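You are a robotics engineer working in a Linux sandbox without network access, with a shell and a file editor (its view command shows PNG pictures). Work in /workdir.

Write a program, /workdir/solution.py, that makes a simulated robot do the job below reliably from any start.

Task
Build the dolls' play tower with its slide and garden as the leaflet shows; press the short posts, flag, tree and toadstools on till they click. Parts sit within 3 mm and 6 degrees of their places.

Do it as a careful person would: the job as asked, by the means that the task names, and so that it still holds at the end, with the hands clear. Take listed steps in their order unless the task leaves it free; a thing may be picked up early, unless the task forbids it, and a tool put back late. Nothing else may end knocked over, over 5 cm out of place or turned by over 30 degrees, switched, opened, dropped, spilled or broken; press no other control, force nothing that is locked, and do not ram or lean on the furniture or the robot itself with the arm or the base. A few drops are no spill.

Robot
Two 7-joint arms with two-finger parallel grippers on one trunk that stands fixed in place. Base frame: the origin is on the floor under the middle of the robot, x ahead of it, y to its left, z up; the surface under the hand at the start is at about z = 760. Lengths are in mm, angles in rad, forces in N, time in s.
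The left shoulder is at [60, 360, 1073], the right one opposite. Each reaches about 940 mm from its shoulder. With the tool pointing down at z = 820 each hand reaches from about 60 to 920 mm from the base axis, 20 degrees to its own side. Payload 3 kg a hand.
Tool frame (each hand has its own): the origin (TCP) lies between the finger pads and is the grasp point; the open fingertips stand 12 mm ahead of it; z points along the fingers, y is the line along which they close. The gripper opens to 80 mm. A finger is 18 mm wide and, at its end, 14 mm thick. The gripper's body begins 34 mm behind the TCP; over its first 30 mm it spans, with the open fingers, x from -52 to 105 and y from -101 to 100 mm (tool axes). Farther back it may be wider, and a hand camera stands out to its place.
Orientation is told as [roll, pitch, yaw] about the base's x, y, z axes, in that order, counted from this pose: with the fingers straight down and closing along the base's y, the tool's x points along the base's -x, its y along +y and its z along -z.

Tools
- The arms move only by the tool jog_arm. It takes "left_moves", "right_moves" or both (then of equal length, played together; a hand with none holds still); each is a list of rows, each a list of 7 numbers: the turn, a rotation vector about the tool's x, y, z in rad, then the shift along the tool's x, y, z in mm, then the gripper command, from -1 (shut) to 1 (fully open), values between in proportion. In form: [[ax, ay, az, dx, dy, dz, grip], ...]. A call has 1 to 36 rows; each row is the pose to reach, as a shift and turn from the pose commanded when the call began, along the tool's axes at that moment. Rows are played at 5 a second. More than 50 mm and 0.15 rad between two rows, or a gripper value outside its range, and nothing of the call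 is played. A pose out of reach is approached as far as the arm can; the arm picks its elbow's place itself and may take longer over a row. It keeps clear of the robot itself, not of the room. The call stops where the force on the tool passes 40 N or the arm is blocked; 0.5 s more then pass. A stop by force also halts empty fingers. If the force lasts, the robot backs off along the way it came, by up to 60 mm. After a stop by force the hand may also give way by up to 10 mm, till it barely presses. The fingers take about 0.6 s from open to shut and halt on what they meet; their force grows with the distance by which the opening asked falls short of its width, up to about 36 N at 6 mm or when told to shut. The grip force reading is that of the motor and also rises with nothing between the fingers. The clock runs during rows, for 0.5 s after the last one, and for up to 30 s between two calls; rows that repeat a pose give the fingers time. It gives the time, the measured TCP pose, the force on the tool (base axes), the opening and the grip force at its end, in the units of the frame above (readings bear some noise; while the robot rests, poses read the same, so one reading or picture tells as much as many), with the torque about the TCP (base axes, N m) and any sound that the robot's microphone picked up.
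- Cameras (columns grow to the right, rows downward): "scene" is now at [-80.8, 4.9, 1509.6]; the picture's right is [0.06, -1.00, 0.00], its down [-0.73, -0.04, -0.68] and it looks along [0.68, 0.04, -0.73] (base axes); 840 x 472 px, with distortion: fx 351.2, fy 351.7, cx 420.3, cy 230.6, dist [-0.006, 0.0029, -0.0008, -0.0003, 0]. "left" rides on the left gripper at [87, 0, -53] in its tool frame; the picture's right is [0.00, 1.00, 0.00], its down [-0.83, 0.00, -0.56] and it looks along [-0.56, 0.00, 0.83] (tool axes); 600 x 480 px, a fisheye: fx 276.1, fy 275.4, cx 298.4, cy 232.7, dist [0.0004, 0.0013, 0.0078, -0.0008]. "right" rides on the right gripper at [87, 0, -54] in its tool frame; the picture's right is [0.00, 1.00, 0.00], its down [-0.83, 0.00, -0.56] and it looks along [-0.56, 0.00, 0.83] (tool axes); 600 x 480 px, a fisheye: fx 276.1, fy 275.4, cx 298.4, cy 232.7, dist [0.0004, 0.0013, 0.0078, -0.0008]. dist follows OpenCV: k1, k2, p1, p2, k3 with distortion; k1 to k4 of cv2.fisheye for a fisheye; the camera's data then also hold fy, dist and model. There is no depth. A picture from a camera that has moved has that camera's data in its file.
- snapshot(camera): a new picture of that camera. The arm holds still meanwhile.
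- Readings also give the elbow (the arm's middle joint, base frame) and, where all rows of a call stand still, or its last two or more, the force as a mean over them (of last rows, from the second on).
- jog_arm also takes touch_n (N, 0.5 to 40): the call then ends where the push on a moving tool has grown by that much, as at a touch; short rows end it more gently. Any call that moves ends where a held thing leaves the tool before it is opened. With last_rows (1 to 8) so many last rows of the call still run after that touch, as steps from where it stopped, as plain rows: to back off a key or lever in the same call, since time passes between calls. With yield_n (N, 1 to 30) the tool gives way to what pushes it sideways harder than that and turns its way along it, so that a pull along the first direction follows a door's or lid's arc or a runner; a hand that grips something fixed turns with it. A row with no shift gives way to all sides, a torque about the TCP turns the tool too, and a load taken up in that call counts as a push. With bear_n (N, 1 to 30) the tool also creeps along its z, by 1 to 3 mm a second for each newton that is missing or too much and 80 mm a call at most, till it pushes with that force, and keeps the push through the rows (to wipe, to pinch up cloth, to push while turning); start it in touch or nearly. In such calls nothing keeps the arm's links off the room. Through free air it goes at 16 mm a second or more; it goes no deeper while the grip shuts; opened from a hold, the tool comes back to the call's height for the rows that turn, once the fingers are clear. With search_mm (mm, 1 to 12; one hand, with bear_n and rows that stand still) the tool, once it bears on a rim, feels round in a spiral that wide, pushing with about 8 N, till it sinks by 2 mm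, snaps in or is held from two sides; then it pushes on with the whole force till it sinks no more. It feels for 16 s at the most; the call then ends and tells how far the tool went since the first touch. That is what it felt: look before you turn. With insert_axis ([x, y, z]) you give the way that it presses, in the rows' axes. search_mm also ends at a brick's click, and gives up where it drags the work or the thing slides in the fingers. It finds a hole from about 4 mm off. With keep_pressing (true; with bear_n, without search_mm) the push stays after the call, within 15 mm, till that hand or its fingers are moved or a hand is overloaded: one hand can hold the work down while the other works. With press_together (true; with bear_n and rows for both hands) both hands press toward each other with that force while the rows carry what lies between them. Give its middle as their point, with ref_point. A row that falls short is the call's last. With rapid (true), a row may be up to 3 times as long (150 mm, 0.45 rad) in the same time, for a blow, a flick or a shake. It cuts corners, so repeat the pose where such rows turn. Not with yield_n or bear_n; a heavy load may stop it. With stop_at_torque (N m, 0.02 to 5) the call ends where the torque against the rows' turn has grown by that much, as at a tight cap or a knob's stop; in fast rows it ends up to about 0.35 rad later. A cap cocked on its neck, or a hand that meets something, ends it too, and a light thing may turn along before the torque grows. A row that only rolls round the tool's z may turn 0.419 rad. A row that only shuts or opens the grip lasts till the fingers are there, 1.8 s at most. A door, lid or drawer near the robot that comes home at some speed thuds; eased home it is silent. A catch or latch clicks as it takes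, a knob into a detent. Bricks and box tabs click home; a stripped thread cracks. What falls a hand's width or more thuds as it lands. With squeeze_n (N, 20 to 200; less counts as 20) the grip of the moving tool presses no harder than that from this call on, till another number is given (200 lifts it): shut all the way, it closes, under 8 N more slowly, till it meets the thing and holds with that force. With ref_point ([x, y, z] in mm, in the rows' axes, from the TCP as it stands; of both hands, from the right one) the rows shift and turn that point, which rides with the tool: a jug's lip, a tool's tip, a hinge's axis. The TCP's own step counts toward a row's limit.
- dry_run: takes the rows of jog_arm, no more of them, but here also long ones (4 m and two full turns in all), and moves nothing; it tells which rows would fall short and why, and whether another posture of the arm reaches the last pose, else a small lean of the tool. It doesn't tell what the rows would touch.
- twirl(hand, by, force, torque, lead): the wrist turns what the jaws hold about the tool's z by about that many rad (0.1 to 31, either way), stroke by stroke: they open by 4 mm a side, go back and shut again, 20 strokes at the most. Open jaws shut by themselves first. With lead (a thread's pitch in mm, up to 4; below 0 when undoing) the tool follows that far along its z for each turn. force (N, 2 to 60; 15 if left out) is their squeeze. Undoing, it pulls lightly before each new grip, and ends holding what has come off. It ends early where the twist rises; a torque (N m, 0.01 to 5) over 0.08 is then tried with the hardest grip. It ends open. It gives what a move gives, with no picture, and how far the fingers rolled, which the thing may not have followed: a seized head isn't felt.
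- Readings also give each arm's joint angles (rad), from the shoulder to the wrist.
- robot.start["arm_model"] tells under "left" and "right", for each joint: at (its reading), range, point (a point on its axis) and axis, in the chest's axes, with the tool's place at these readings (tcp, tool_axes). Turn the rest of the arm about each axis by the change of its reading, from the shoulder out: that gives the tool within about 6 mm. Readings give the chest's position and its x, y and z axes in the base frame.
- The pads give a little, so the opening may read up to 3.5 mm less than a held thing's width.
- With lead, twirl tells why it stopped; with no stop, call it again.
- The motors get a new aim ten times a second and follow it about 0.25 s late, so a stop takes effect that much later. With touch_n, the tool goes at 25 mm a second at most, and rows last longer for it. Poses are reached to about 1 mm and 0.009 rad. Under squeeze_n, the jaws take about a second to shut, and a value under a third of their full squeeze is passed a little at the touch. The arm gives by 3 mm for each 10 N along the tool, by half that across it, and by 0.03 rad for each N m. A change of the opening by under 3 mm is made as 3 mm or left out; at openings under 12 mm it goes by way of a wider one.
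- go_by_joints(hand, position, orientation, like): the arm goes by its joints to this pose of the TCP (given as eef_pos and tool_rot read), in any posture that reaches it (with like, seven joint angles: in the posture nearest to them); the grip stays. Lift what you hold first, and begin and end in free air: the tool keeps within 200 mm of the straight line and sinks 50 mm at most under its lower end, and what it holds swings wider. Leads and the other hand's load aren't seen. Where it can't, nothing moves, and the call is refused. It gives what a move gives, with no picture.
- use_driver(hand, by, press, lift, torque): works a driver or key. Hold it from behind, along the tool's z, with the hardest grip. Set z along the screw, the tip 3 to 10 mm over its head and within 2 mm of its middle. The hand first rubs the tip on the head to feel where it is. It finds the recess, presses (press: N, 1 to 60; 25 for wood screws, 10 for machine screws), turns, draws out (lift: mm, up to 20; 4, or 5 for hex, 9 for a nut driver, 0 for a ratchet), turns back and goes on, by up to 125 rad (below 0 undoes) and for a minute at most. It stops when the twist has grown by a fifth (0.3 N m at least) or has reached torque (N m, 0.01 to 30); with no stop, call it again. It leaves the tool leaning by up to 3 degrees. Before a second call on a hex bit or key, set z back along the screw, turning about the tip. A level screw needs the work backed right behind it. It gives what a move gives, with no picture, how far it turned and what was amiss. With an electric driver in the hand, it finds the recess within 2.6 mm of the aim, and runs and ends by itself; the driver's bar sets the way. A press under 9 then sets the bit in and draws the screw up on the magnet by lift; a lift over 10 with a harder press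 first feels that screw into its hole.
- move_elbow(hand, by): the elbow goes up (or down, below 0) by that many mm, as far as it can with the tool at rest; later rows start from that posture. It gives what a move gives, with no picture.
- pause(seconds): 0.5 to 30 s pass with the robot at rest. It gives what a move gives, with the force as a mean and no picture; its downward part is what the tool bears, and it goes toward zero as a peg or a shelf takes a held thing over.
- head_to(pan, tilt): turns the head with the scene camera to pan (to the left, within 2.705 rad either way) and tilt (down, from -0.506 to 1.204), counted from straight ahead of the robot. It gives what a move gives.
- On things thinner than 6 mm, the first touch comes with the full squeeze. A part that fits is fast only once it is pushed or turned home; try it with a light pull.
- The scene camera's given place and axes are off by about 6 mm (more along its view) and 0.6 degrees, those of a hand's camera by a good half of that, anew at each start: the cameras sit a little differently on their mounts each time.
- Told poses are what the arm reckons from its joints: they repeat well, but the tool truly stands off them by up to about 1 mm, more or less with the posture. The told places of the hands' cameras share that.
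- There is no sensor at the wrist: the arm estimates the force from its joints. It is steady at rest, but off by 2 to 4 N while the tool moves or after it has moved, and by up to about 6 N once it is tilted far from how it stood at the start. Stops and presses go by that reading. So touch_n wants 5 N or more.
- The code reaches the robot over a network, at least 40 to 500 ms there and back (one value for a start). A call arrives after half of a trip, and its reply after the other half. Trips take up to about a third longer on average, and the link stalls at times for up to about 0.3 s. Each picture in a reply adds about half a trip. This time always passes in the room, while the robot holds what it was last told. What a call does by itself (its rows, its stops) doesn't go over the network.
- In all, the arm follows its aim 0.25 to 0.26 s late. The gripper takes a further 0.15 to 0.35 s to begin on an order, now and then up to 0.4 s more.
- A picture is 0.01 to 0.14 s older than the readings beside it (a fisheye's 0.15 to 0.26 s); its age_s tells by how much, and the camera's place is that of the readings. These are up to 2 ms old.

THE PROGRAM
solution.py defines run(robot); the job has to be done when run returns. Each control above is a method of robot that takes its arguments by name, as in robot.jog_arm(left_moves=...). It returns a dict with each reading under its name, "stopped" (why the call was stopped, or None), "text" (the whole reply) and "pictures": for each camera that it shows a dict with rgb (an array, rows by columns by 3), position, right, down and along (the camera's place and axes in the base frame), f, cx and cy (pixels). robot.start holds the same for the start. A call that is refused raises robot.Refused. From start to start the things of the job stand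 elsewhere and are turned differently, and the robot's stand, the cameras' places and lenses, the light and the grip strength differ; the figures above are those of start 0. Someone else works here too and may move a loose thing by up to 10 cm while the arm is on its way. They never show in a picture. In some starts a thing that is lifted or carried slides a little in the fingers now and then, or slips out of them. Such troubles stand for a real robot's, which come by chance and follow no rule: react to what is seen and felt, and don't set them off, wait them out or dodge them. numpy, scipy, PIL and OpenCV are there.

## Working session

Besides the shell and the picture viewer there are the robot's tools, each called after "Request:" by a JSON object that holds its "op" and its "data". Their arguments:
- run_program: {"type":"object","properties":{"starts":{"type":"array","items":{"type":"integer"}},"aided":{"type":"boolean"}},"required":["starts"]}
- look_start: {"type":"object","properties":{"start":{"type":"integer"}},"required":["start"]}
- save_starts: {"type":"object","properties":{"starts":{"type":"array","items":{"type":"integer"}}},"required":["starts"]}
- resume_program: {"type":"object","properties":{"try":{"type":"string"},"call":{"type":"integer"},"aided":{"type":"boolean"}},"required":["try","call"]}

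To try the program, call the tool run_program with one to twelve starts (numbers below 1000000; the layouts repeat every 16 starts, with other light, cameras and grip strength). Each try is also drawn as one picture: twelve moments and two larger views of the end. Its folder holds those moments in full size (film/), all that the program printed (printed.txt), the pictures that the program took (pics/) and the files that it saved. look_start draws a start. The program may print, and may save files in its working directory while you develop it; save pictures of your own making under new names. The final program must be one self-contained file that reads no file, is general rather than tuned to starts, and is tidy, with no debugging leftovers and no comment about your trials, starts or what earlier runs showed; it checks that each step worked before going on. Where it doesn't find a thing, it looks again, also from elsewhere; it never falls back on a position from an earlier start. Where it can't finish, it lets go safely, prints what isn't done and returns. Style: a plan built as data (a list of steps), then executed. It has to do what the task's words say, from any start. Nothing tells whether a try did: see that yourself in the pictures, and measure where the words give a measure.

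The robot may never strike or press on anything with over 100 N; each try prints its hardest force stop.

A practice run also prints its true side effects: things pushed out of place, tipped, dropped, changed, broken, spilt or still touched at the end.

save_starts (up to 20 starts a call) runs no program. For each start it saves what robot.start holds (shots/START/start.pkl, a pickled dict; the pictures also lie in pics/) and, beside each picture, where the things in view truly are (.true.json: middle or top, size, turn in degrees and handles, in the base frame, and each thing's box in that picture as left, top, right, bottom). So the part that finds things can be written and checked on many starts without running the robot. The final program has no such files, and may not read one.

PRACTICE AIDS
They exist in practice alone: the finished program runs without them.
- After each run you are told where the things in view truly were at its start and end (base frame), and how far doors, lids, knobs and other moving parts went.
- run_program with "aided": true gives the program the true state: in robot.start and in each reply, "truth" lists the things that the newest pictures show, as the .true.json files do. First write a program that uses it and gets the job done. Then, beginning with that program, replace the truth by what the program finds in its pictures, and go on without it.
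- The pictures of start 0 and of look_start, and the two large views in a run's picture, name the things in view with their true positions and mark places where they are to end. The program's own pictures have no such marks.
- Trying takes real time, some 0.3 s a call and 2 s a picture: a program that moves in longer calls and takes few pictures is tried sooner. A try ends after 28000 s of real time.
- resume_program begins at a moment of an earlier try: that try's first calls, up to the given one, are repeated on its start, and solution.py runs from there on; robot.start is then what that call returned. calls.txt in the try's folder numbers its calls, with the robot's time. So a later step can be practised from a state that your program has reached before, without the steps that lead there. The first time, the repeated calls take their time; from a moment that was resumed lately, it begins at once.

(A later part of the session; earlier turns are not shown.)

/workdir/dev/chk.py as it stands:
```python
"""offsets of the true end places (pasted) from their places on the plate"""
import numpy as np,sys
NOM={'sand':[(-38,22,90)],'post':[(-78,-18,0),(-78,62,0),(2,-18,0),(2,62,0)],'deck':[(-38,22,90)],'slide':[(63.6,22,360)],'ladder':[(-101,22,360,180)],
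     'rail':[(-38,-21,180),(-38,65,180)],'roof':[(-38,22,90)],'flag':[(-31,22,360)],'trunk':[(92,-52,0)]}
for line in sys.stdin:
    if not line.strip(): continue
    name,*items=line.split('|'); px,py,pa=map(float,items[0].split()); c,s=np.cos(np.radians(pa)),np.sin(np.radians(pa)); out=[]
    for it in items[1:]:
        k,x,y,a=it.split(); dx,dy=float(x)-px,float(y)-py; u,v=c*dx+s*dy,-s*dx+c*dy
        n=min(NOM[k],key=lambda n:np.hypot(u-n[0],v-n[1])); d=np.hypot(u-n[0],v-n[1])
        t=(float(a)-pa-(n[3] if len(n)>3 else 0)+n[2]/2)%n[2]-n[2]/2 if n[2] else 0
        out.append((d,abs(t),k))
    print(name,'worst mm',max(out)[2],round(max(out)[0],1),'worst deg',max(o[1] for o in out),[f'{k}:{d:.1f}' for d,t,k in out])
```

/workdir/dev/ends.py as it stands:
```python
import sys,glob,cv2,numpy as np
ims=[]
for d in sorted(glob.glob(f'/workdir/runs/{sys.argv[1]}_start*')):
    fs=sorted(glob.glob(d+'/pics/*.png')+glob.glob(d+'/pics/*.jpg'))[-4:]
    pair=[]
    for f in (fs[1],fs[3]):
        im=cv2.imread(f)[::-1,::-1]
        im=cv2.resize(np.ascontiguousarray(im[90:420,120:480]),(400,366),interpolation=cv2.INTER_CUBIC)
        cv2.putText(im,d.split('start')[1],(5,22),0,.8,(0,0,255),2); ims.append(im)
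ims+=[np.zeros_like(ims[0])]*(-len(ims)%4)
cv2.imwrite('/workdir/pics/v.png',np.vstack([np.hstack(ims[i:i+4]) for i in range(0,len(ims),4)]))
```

View /workdir/pics/v.png

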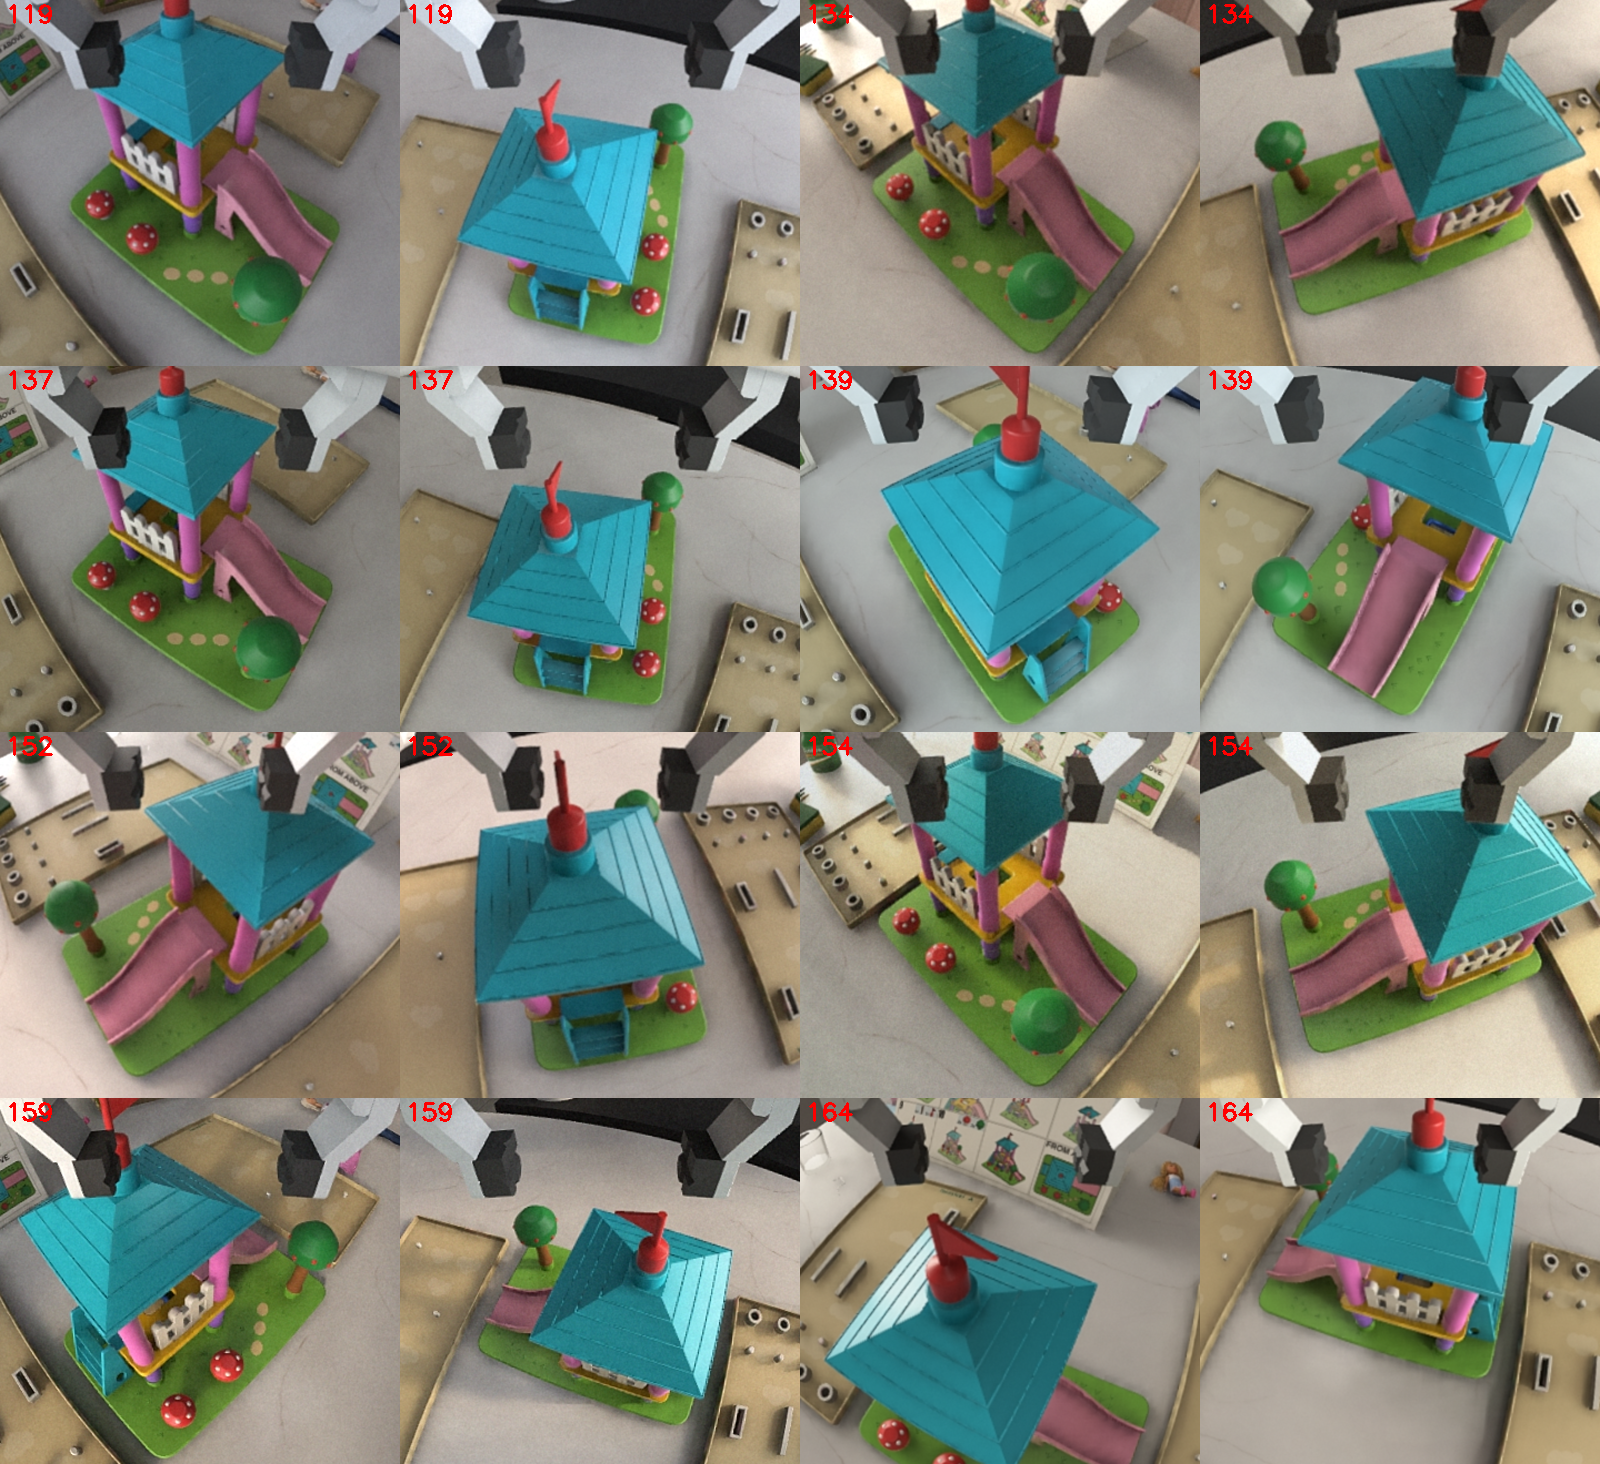

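View /workdir/pics/w.png

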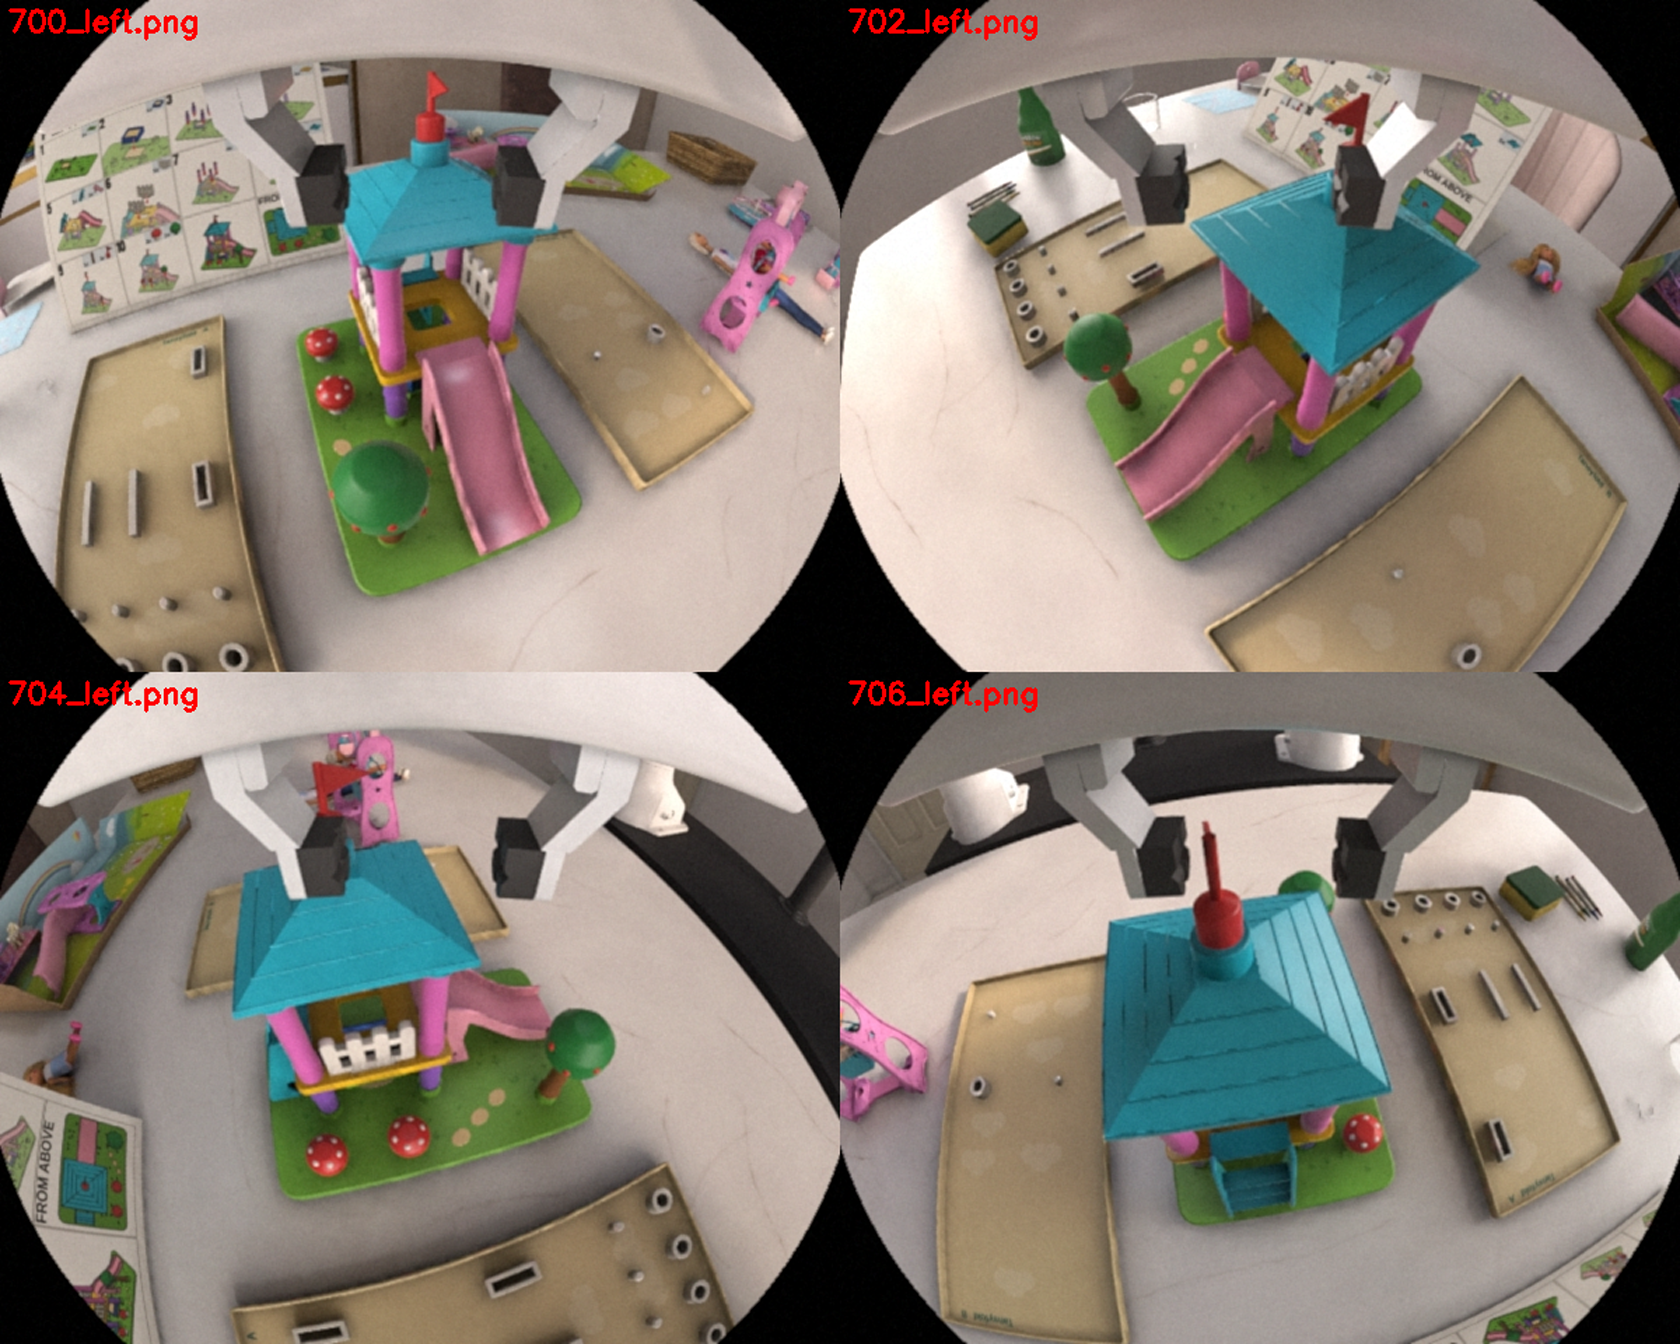

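Request:
{"op": "run_program", "data": {"starts": [129,133,144,146,147,156,189,190]}}

```text
start 129: the program ran to its end; ended at 1526 s after 618 calls; force stops 0; side effects: none; picture: runs/071_start129/film.png
truly, at the start (base frame, mm): tower lawn plate middle [692.0, -23.0, 770.0], turned -167.0 degrees; toy sandpit middle [757.0, -304.0, 773.0], turned -88.0 degrees; tall post middle [597.0, 305.0, 808.0], turned -91.0 degrees; tall post middle [597.0, 261.0, 808.0], turned -91.0 degrees; tall post middle [596.0, 217.0, 808.0], turned -91.0 degrees; tall post middle [596.0, 173.0, 808.0], turned -91.0 degrees; tower deck middle [685.0, 268.0, 776.0], turned -91.0 degrees; slide chute middle [846.0, -256.0, 804.0], turned -88.0 degrees; toy ladder middle [754.0, -214.0, 804.0], turned 92.0 degrees; toy railing middle [684.0, 174.0, 787.0], turned -1.0 degrees; toy railing middle [822.0, 172.0, 787.0], turned -1.0 degrees; tower roof middle [823.0, 264.0, 794.0], turned -91.0 degrees; short post middle [552.0, 306.0, 804.0], turned -91.0 degrees; short post middle [552.0, 262.0, 804.0], turned -91.0 degrees; short post middle [551.0, 218.0, 804.0], turned -91.0 degrees; short post middle [551.0, 174.0, 804.0], turned -91.0 degrees
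truly, at the end (base frame, mm): tower lawn plate middle [686.0, -23.0, 770.0], turned -167.0 degrees; toy sandpit middle [728.0, -36.0, 777.0], turned 103.0 degrees; tall post middle [698.0, -84.0, 878.0], turned -167.0 degrees; tall post middle [680.0, -6.0, 878.0], turned -167.0 degrees; tall post middle [758.0, 12.0, 878.0], turned -60.0 degrees; tall post middle [776.0, -66.0, 878.0], turned -77.0 degrees; tower deck middle [728.0, -36.0, 829.0], turned 103.0 degrees; slide chute middle [630.0, -59.0, 808.0], turned -167.0 degrees; toy ladder middle [790.0, -21.0, 808.0], turned 13.0 degrees; toy railing middle [719.0, 6.0, 847.0], turned -167.0 degrees; toy railing middle [738.0, -77.0, 847.0], turned 13.0 degrees; tower roof middle [728.0, -36.0, 944.0], turned -167.0 degrees; short post middle [680.0, -6.0, 809.0], turned -4.0 degrees; short post middle [698.0, -84.0, 809.0], turned -109.0 degrees; short post middle [776.0, -66.0, 809.0], turned -107.0 degrees; short post middle [758.0, 12.0, 809.0], turned -153.0 degrees
ladder: the plate is not where it was
The play tower is built.

start 133: the program ran to its end; ended at 1476 s after 658 calls; force stops 0; side effects: none; picture: runs/071_start133/film.png
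truly, at the start (base frame, mm): tower lawn plate middle [630.0, -26.0, 770.0], turned 2.0 degrees; toy sandpit middle [819.0, -310.0, 773.0], turned -84.0 degrees; tall post middle [651.0, 247.0, 808.0], turned -89.0 degrees; tall post middle [652.0, 203.0, 808.0], turned -89.0 degrees; tall post middle [653.0, 159.0, 808.0], turned -89.0 degrees; tall post middle [653.0, 115.0, 808.0], turned -89.0 degrees; tower deck middle [740.0, 213.0, 776.0], turned -89.0 degrees; slide chute middle [903.0, -256.0, 804.0], turned -84.0 degrees; toy ladder middle [809.0, -220.0, 804.0], turned 96.0 degrees; toy railing middle [741.0, 119.0, 787.0], turned 1.0 degrees; toy railing middle [879.0, 121.0, 787.0], turned 1.0 degrees; tower roof middle [878.0, 213.0, 794.0], turned -89.0 degrees; short post middle [606.0, 246.0, 804.0], turned -89.0 degrees; short post middle [607.0, 202.0, 804.0], turned -89.0 degrees; short post middle [608.0, 158.0, 804.0], turned -89.0 degrees; short post middle [608.0, 114.0, 804.0], turned -89.0 degrees
truly, at the end (base frame, mm): tower lawn plate middle [625.0, -28.0, 770.0], turned 4.0 degrees; toy sandpit middle [585.0, -8.0, 777.0], turned 94.0 degrees; tall post middle [623.0, 34.0, 878.0], turned -176.0 degrees; tall post middle [543.0, 29.0, 878.0], turned -86.0 degrees; tall post middle [548.0, -51.0, 878.0], turned -86.0 degrees; tall post middle [628.0, -46.0, 878.0], turned -159.0 degrees; tower deck middle [585.0, -8.0, 829.0], turned 3.0 degrees; slide chute middle [686.0, -1.0, 808.0], turned 5.0 degrees; toy ladder middle [522.0, -13.0, 808.0], turned -176.0 degrees; toy railing middle [587.0, -51.0, 847.0], turned -177.0 degrees; tower roof middle [586.0, -8.0, 944.0], turned -86.0 degrees; short post middle [628.0, -45.0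, 809.0], turned -115.0 degrees; short post middle [543.0, 29.0, 809.0], turned -69.0 degrees; short post middle [548.0, -51.0, 809.0], turned -70.0 degrees; toy flag middle [593.0, -8.0, 985.0], turned 3.0 degrees; toy tree trunk middle [720.0, -74.0, 802.0], turned 28.0 degrees
The play tower is built.

start 144: the program ran to its end; ended at 1437 s after 619 calls; force stops 0; side effects: none; picture: runs/071_start144/film.png
truly, at the start (base frame, mm): tower lawn plate middle [542.0, 108.0, 770.0], turned -3.0 degrees; toy sandpit middle [704.0, -189.0, 773.0], turned -91.0 degrees; tall post middle [550.0, 404.0, 808.0], turned -90.0 degrees; tall post middle [550.0, 360.0, 808.0], turned -90.0 degrees; tall post middle [550.0, 316.0, 808.0], turned -90.0 degrees; tall post middle [550.0, 272.0, 808.0], turned -90.0 degrees; tower deck middle [638.0, 368.0, 776.0], turned -90.0 degrees; slide chute middle [796.0, -147.0, 804.0], turned -91.0 degrees; toy ladder middle [707.0, -99.0, 804.0], turned 89.0 degrees; toy railing middle [638.0, 274.0, 787.0], turned 0.0 degrees; toy railing middle [776.0, 274.0, 787.0], turned 0.0 degrees; tower roof middle [776.0, 366.0, 794.0], turned -90.0 degrees; short post middle [505.0, 404.0, 804.0], turned -90.0 degrees; short post middle [505.0, 360.0, 804.0], turned -90.0 degrees; short post middle [505.0, 316.0, 804.0], turned -90.0 degrees; short post middle [505.0, 272.0, 804.0], turned -90.0 degrees
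truly, at the end (base frame, mm): tower lawn plate middle [542.0, 107.0, 770.0], turned -3.0 degrees; toy sandpit middle [505.0, 131.0, 777.0], turned -2.0 degrees; tall post middle [546.0, 169.0, 878.0], turned 163.0 degrees; tall post middle [467.0, 173.0, 878.0], turned -63.0 degrees; tall post middle [463.0, 93.0, 878.0], turned -77.0 degrees; tall post middle [543.0, 89.0, 878.0], turned -151.0 degrees; tower deck middle [505.0, 131.0, 829.0], turned 87.0 degrees; slide chute middle [606.0, 127.0, 808.0], turned -3.0 degrees; toy ladder middle [442.0, 135.0, 808.0], turned 177.0 degrees; toy railing middle [504.0, 89.0, 847.0], turned 177.0 degrees; toy railing middle [508.0, 174.0, 847.0], turned -3.0 degrees; tower roof middle [504.0, 131.0, 944.0], turned 177.0 degrees; short post middle [543.0, 89.0, 809.0], turned 163.0 degrees; short post middle [466.0, 173.0, 809.0], turned -77.0 degrees; short post middle [463.0, 93.0, 809.0], turned -167.0 degrees; toy flag middle [511.0, 131.0, 985.0], turned -3.0 degrees
sandpit: stopped in row 14 (right hand): the held thing left the tool; the commanded pose is now the measured one
The play tower is built.

start 146: the program ran to its end; ended at 865 s after 349 calls; force stops 0; side effects: tower chute is still touched; picture: runs/071_start146/film.png
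truly, at the start (base frame, mm): tower lawn plate middle [557.0, 105.0, 770.0], turned 161.0 degrees; toy sandpit middle [772.0, -177.0, 773.0], turned -87.0 degrees; tall post middle [600.0, 404.0, 808.0], turned -90.0 degrees; tall post middle [600.0, 360.0, 808.0], turned -90.0 degrees; tall post middle [600.0, 316.0, 808.0], turned -90.0 degrees; tall post middle [600.0, 272.0, 808.0], turned -90.0 degrees; tower deck middle [688.0, 368.0, 776.0], turned -90.0 degrees; slide chute middle [859.0, -128.0, 804.0], turned -87.0 degrees; toy ladder middle [767.0, -86.0, 804.0], turned 93.0 degrees; toy railing middle [688.0, 274.0, 787.0], turned 0.0 degrees; toy railing middle [826.0, 274.0, 787.0], turned 0.0 degrees; tower roof middle [826.0, 366.0, 794.0], turned -90.0 degrees; short post middle [555.0, 404.0, 804.0], turned -90.0 degrees; short post middle [555.0, 360.0, 804.0], turned -90.0 degrees; short post middle [555.0, 316.0, 804.0], turned -90.0 degrees; short post middle [555.0, 272.0, 804.0], turned -90.0 degrees
truly, at the end (base frame, mm): tower lawn plate middle [554.0, 106.0, 770.0], turned 161.0 degrees; toy sandpit middle [583.0, 72.0, 777.0], turned -19.0 degrees; tall post middle [600.0, 404.0, 808.0], turned -90.0 degrees; tall post middle [600.0, 360.0, 808.0], turned -90.0 degrees; tall post middle [600.0, 316.0, 808.0], turned -90.0 degrees; tall post middle [600.0, 272.0, 808.0], turned -90.0 degrees; tower deck middle [583.0, 72.0, 829.0], turned 71.0 degrees; slide chute middle [301.0, 84.0, 808.0], turned 91.0 degrees; toy ladder middle [643.0, 51.0, 808.0], turned -19.0 degrees; toy railing middle [688.0, 274.0, 787.0], turned 0.0 degrees; toy railing middle [826.0, 274.0, 787.0], turned 0.0 degrees; tower roof middle [826.0, 366.0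, 794.0], turned -90.0 degrees; short post middle [558.0, 123.0, 809.0], turned -50.0 degrees; short post middle [532.0, 47.0, 809.0], turned 102.0 degrees; short post middle [608.0, 22.0, 809.0], turned 42.0 degrees; short post middle [633.0, 98.0, 809.0], turned -124.0 degrees
slide: stopped in row 4 (right hand): the held thing left the tool; the commanded pose is now the measured one
slide: the arm fell short
slide: the arm fell short
slide: the arm fell short
slide: there is no free way for the hand
slide: the arm fell short
slide: the arm fell short
slide: the arm fell short
slide: the arm fell short
slide: the arm fell short
slide: the arm fell short
slide: the arm fell short
slide: the arm fell short
slide: the arm fell short
slide: the arm fell short
slide: the arm fell short
Stopped: slide did not work
Not done: slide, railing 1, railing 2, tall post 1, tall post 2, tall post 3, tall post 4, roof, trunk, flag, toadstool 1, toadstool 2, crown

start 147: the program ran to its end; ended at 1299 s after 599 calls; force stops 0; side effects: none; picture: runs/071_start147/film.png
truly, at the start (base frame, mm): tower lawn plate middle [706.0, -9.0, 770.0], turned -24.0 degrees; toy sandpit middle [766.0, -303.0, 773.0], turned -88.0 degrees; tall post middle [621.0, 301.0, 808.0], turned -90.0 degrees; tall post middle [621.0, 257.0, 808.0], turned -90.0 degrees; tall post middle [621.0, 213.0, 808.0], turned -90.0 degrees; tall post middle [621.0, 169.0, 808.0], turned -90.0 degrees; tower deck middle [709.0, 265.0, 776.0], turned -90.0 degrees; slide chute middle [854.0, -255.0, 804.0], turned -88.0 degrees; toy ladder middle [762.0, -213.0, 804.0], turned 92.0 degrees; toy railing middle [709.0, 171.0, 787.0], turned 0.0 degrees; toy railing middle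 [847.0, 170.0, 787.0], turned 0.0 degrees; tower roof middle [847.0, 262.0, 794.0], turned -90.0 degrees; short post middle [576.0, 301.0, 804.0], turned -90.0 degrees; short post middle [576.0, 257.0, 804.0], turned -90.0 degrees; short post middle [576.0, 213.0, 804.0], turned -90.0 degrees; short post middle [576.0, 169.0, 804.0], turned -90.0 degrees
truly, at the end (base frame, mm): tower lawn plate middle [702.0, -12.0, 770.0], turned -23.0 degrees; toy sandpit middle [675.0, 24.0, 777.0], turned -113.0 degrees; tall post middle [728.0, 44.0, 878.0], turned -174.0 degrees; tall post middle [697.0, -29.0, 878.0], turned -113.0 degrees; tall post middle [655.0, 76.0, 878.0], turned -52.0 degrees; tall post middle [623.0, 2.0, 878.0], turned -81.0 degrees; tower deck middle [676.0, 23.0, 829.0], turned 67.0 degrees; slide chute middle [769.0, -16.0, 808.0], turned -23.0 degrees; toy ladder middle [618.0, 48.0, 808.0], turned 157.0 degrees; toy railing middle [659.0, -16.0, 847.0], turned -23.0 degrees; toy railing middle [693.0, 63.0, 847.0], turned -23.0 degrees; tower roof middle [676.0, 23.0, 944.0], turned -113.0 degrees; short post middle [697.0, -29.0, 809.0], turned -143.0 degrees; short post middle [654.0, 76.0, 809.0], turned -83.0 degrees; short post middle [623.0, 2.0, 809.0], turned -98.0 degrees; toy flag middle [683.0, 20.0, 985.0], turned -24.0 degrees
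The play tower is built.

start 156: the program ran to its end; ended at 1327 s after 661 calls; force stops 0; side effects: none; picture: runs/071_start156/film.png
truly, at the start (base frame, mm): tower lawn plate middle [658.0, -42.0, 770.0], turned -9.0 degrees; toy sandpit middle [803.0, -325.0, 773.0], turned -91.0 degrees; tall post middle [646.0, 246.0, 808.0], turned -91.0 degrees; tall post middle [646.0, 202.0, 808.0], turned -91.0 degrees; tall post middle [645.0, 158.0, 808.0], turned -91.0 degrees; tall post middle [645.0, 114.0, 808.0], turned -91.0 degrees; tower deck middle [734.0, 209.0, 776.0], turned -91.0 degrees; slide chute middle [893.0, -282.0, 804.0], turned -91.0 degrees; toy ladder middle [804.0, -234.0, 804.0], turned 89.0 degrees; toy railing middle [733.0, 115.0, 787.0], turned -1.0 degrees; toy railing middle [871.0, 113.0, 787.0], turned -1.0 degrees; tower roof middle [872.0, 205.0, 794.0], turned -91.0 degrees; short post middle [601.0, 247.0, 804.0], turned -91.0 degrees; short post middle [601.0, 203.0, 804.0], turned -91.0 degrees; short post middle [600.0, 159.0, 804.0], turned -91.0 degrees; short post middle [600.0, 115.0, 804.0], turned -91.0 degrees
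truly, at the end (base frame, mm): tower lawn plate middle [653.0, -39.0, 770.0], turned -9.0 degrees; toy sandpit middle [618.0, -11.0, 777.0], turned 81.0 degrees; tall post middle [664.0, 22.0, 878.0], turned 170.0 degrees; tall post middle [652.0, -57.0, 878.0], turned -69.0 degrees; tall post middle [585.0, 34.0, 878.0], turned -84.0 degrees; tall post middle [573.0, -44.0, 878.0], turned -68.0 degrees; tower deck middle [619.0, -11.0, 829.0], turned 81.0 degrees; slide chute middle [719.0, -27.0, 808.0], turned -9.0 degrees; toy ladder middle [557.0, 0.0, 808.0], turned 171.0 degrees; toy railing middle [612.0, -53.0, 847.0], turned 171.0 degrees; toy railing middle [626.0, 31.0, 847.0], turned -10.0 degrees; tower roof middle [619.0, -11.0, 944.0], turned -99.0 degrees; short post middle [652.0, -57.0, 809.0], turned -16.0 degrees; short post middle [585.0, 35.0, 809.0], turned -84.0 degrees; short post middle [573.0, -44.0, 809.0], turned -84.0 degrees; toy flag middle [626.0, -12.0, 985.0], turned -8.0 degrees
sandpit: stopped in row 23 (right hand): the held thing left the tool; the commanded pose is now the measured one
slide: not where it was: railing
tall post 2: the tall post clings to a finger
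toadstool 1: not where it was: toadstool
The play tower is built.

start 189: the program ran to its end; ended at 1391 s after 616 calls; force stops 0; side effects: none; picture: runs/071_start189/film.png
truly, at the start (base frame, mm): tower lawn plate middle [635.0, -103.0, 770.0], turned 162.0 degrees; toy sandpit middle [714.0, -401.0, 773.0], turned -88.0 degrees; tall post middle [550.0, 204.0, 808.0], turned -90.0 degrees; tall post middle [550.0, 160.0, 808.0], turned -90.0 degrees; tall post middle [550.0, 116.0, 808.0], turned -90.0 degrees; tall post middle [550.0, 72.0, 808.0], turned -90.0 degrees; tower deck middle [638.0, 168.0, 776.0], turned -90.0 degrees; slide chute middle [802.0, -353.0, 804.0], turned -88.0 degrees; toy ladder middle [711.0, -311.0, 804.0], turned 92.0 degrees; toy railing middle [638.0, 74.0, 787.0], turned 0.0 degrees; toy railing middle [776.0, 74.0, 787.0], turned 0.0 degrees; tower roof middle [776.0, 166.0, 794.0], turned -90.0 degrees; short post middle [505.0, 204.0, 804.0], turned -90.0 degrees; short post middle [505.0, 160.0, 804.0], turned -90.0 degrees; short post middle [505.0, 116.0, 804.0], turned -90.0 degrees; short post middle [505.0, 72.0, 804.0], turned -90.0 degrees
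truly, at the end (base frame, mm): tower lawn plate middle [629.0, -102.0, 770.0], turned 162.0 degrees; toy sandpit middle [658.0, -135.0, 777.0], turned 163.0 degrees; tall post middle [608.0, -161.0, 878.0], turned -123.0 degrees; tall post middle [709.0, -109.0, 878.0], turned -122.0 degrees; tall post middle [684.0, -185.0, 878.0], turned -143.0 degrees; tall post middle [633.0, -84.0, 878.0], turned -125.0 degrees; tower deck middle [658.0, -135.0, 829.0], turned 72.0 degrees; slide chute middle [562.0, -103.0, 808.0], turned 162.0 degrees; toy ladder middle [718.0, -154.0, 808.0], turned -18.0 degrees; toy railing middle [672.0, -94.0, 847.0], turned 162.0 degrees; toy railing middle [645.0, -175.0, 847.0], turned -17.0 degrees; tower roof middle [658.0, -134.0, 944.0], turned 162.0 degrees; short post middle [633.0, -84.0, 809.0], turned -152.0 degrees; short post middle [608.0, -160.0, 809.0], turned -79.0 degrees; short post middle [684.0, -185.0, 809.0], turned -122.0 degrees; short post middle [709.0, -109.0, 809.0], turned -123.0 degrees
tall post 1: not where it was: tall post
toadstool 2: the hand has no room with the part as it sits in the fingers
The play tower is built.

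start 190: the program ran to its end; ended at 1378 s after 636 calls; force stops 0; side effects: none; picture: runs/071_start190/film.png
truly, at the start (base frame, mm): tower lawn plate middle [672.0, 34.0, 770.0], turned -88.0 degrees; toy sandpit middle [805.0, -252.0, 773.0], turned -90.0 degrees; tall post middle [650.0, 354.0, 808.0], turned -90.0 degrees; tall post middle [650.0, 310.0, 808.0], turned -90.0 degrees; tall post middle [650.0, 266.0, 808.0], turned -90.0 degrees; tall post middle [650.0, 222.0, 808.0], turned -90.0 degrees; tower deck middle [738.0, 318.0, 776.0], turned -90.0 degrees; slide chute middle [895.0, -208.0, 804.0], turned -90.0 degrees; toy ladder middle [805.0, -162.0, 804.0], turned 90.0 degrees; toy railing middle [738.0, 224.0, 787.0], turned 0.0 degrees; toy railing middle [876.0, 224.0, 787.0], turned 0.0 degrees; tower roof middle [876.0, 316.0, 794.0], turned -90.0 degrees; short post middle [605.0, 354.0, 804.0], turned -90.0 degrees; short post middle [605.0, 310.0, 804.0], turned -90.0 degrees; short post middle [605.0, 266.0, 804.0], turned -90.0 degrees; short post middle [605.0, 222.0, 804.0], turned -90.0 degrees
truly, at the end (base frame, mm): tower lawn plate middle [667.0, 35.0, 770.0], turned -86.0 degrees; toy sandpit middle [687.0, 75.0, 777.0], turned 4.0 degrees; tall post middle [729.0, 37.0, 878.0], turned -164.0 degrees; tall post middle [649.0, 32.0, 878.0], turned -72.0 degrees; tall post middle [724.0, 117.0, 878.0], turned -71.0 degrees; tall post middle [644.0, 112.0, 878.0], turned -71.0 degrees; tower deck middle [687.0, 74.0, 829.0], turned 93.0 degrees; slide chute middle [693.0, -27.0, 808.0], turned -86.0 degrees; toy ladder middle [683.0, 137.0, 808.0], turned 93.0 degrees; toy railing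 middle [729.0, 76.0, 847.0], turned 94.0 degrees; toy railing middle [644.0, 72.0, 847.0], turned 94.0 degrees; tower roof middle [686.0, 75.0, 944.0], turned -86.0 degrees; short post middle [724.0, 117.0, 809.0], turned -87.0 degrees; short post middle [729.0, 37.0, 809.0], turned -58.0 degrees; short post middle [650.0, 32.0, 809.0], turned -161.0 degrees; short post middle [645.0, 112.0, 809.0], turned -160.0 degrees
ladder: the hand met something
ladder: the hand met something
ladder: the hand met something
The play tower is built.
```

```bash
cd /workdir; md5sum solution.py; ls runs/071_start146/pics/*.png | tail -45 | xargs -n1 basename | tr '\n' ' '; echo; sed -n '270,360p' runs/071_start146/calls.txt | cut -c1-160 | paste - - - ; python dev/ends.py 071; python dev/chk.py <<'E'
129|686 -23 -167|sand 728 -36 103|post 698 -84 0|post 680 -6 0|post 758 12 0|post 776 -66 0|deck 728 -36 103|slide 630 -59 -167|ladder 790 -21 13|rail 719 6 -167|rail 738 -77 13|roof 728 -36 -167
133|625 -28 4|sand 585 -8 94|post 623 34 0|post 543 29 0|post 548 -51 0|post 628 -46 0|deck 585 -8 3|slide 686 -1 5|ladder 522 -13 -176|rail 587 -51 -177|roof 586 -8 -86|flag 593 -8 3|trunk 720 -74 0
144|542 107 -3|sand 505 131 -2|post 546 169 0|post 467 173 0|post 463 93 0|post 543 89 0|deck 505 131 87|slide 606 127 -3|ladder 442 135 177|rail 504 89 177|rail 508 174 -3|roof 504 131 177|flag 511 131 -3
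147|702 -12 -23|sand 675 24 -113|post 728 44 0|post 697 -29 0|post 655 76 0|post 623 2 0|deck 676 23 67|slide 769 -16 -23|ladder 618 48 157|rail 659 -16 -23|rail 693 63 -23|roof 676 23 -113|flag 683 20 -24
156|653 -39 -9|sand 618 -11 81|post 664 22 0|post 652 -57 0|post 585 34 0|post 573 -44 0|deck 619 -11 81|slide 719 -27 -9|ladder 557 0 171|rail 612 -53 171|rail 626 31 -10|roof 619 -11 -99|flag 626 -12 -8
189|629 -102 162|sand 658 -135 163|post 608 -161 0|post 709 -109 0|post 684 -185 0|post 633 -84 0|deck 658 -135 72|slide 562 -103 162|ladder 718 -154 -18|rail 672 -94 162|rail 645 -175 -17|roof 658 -134 162
190|667 35 -86|sand 687 75 4|post 729 37 0|post 649 32 0|post 724 117 0|post 644 112 0|deck 687 74 93|slide 693 -27 -86|ladder 683 137 93|rail 729 76 94|rail 644 72 94|roof 686 75 -86
E
```

```text
7a9bc2374d2675a94162c688236e130c  solution.py
188_left.png 190_left.png 192_left.png 194_left.png 200_left.png 202_left.png 204_left.png 211_left.png 213_left.png 215_left.png 218_left.png 223_left.png 225_left.png 227_left.png 234_left.png 236_left.png 240_left.png 242_left.png 247_left.png 249_left.png 251_left.png 257_left.png 259_left.png 261_left.png 263_left.png 269_left.png 271_left.png 273_left.png 282_left.png 284_left.png 287_right.png 289_right.png 297_right.png 300_left.png 302_left.png 304_left.png 306_left.png 311_left.png 313_left.png 315_left.png 317_left.png 322_right.png 324_right.png 330_right.png 332_right.png 
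270 719.3 s jog_arm	271 719.8 s snapshot	272 724.5 s jog_arm
273 724.9 s snapshot	274 744.9 s jog_arm	275 747.1 s jog_arm
276 755.0 s jog_arm	277 755.6 s snapshot	278 760.5 s jog_arm
279 761.0 s snapshot	280 765.5 s jog_arm	281 767.2 s jog_arm
282 769.1 s jog_arm	283 775.2 s jog_arm	284 776.5 s move_elbow
285 776.9 s snapshot	286 780.0 s jog_arm	287 780.4 s snapshot
288 781.8 s jog_arm	289 783.1 s jog_arm	290 784.6 s jog_arm
291 785.9 s move_elbow	292 787.0 s jog_arm	293 788.4 s jog_arm
294 789.6 s jog_arm	295 790.9 s move_elbow	296 792.1 s jog_arm
297 793.4 s jog_arm	298 794.5 s jog_arm	299 795.8 s move_elbow
300 800.0 s jog_arm	301 801.1 s jog_arm	302 802.6 s move_elbow
303 803.8 s jog_arm	304 805.1 s jog_arm	305 806.2 s jog_arm
306 807.7 s move_elbow	307 809.0 s jog_arm	308 810.2 s jog_arm
309 811.4 s jog_arm	310 812.9 s move_elbow	311 814.1 s jog_arm
312 815.4 s jog_arm	313 816.7 s jog_arm	314 818.3 s move_elbow
315 819.5 s jog_arm	316 820.9 s jog_arm	317 822.0 s jog_arm
318 823.5 s move_elbow	319 824.8 s jog_arm	320 826.1 s jog_arm
321 827.4 s jog_arm	322 828.9 s move_elbow	323 830.1 s jog_arm
324 831.5 s jog_arm	325 832.6 s jog_arm	326 834.3 s move_elbow
327 835.4 s jog_arm	328 836.8 s jog_arm	329 838.0 s jog_arm
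330 839.5 s move_elbow	331 840.7 s jog_arm	332 842.0 s jog_arm
333 843.2 s jog_arm	334 844.8 s move_elbow	335 846.0 s jog_arm
336 847.4 s jog_arm	337 848.5 s jog_arm	338 850.1 s move_elbow
339 851.3 s jog_arm	340 852.6 s jog_arm	341 853.8 s jog_arm
342 855.4 s move_elbow	343 856.6 s jog_arm	344 858.0 s jog_arm
345 859.2 s jog_arm	346 860.7 s move_elbow	347 861.9 s jog_arm
348 863.1 s move_elbow	349 864.5 s jog_arm	
129 worst mm slide 1.1 worst deg 0.0 ['sand:0.1', 'post:0.1', 'post:0.1', 'post:0.1', 'post:0.1', 'deck:0.1', 'slide:1.1', 'ladder:1.0', 'rail:0.7', 'rail:0.9', 'roof:0.1']
133 worst mm rail 1.7 worst deg 1.0 ['sand:0.9', 'post:0.3', 'post:0.6', 'post:0.6', 'post:0.3', 'deck:0.9', 'slide:1.1', 'ladder:0.7', 'rail:1.7', 'roof:0.8', 'flag:0.5', 'trunk:0.7']
144 worst mm slide 1.5 worst deg 1.0 ['sand:0.2', 'post:1.3', 'post:0.4', 'post:0.2', 'post:0.1', 'deck:0.2', 'slide:1.5', 'ladder:0.8', 'rail:1.4', 'rail:0.6', 'roof:1.2', 'flag:1.3']
147 worst mm sand 1.1 worst deg 1.0 ['sand:1.1', 'post:0.3', 'post:0.4', 'post:0.7', 'post:0.2', 'deck:0.4', 'slide:0.6', 'ladder:0.5', 'rail:0.5', 'rail:0.7', 'roof:0.4', 'flag:1.0']
156 worst mm ladder 1.5 worst deg 1.0 ['sand:1.0', 'post:0.7', 'post:0.2', 'post:0.8', 'post:0.6', 'deck:0.3', 'slide:0.3', 'ladder:1.5', 'rail:0.8', 'rail:0.4', 'roof:0.3', 'flag:0.5']
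189 worst mm roof 0.7 worst deg 1.0 ['sand:0.5', 'post:0.7', 'post:0.3', 'post:0.1', 'post:0.4', 'deck:0.5', 'slide:0.4', 'ladder:0.3', 'rail:0.4', 'rail:0.6', 'roof:0.7']
190 worst mm rail 1.5 worst deg 1.0 ['sand:0.9', 'post:0.3', 'post:0.3', 'post:0.6', 'post:0.6', 'deck:0.8', 'slide:0.4', 'ladder:1.1', 'rail:1.5', 'rail:0.8', 'roof:0.6']
```

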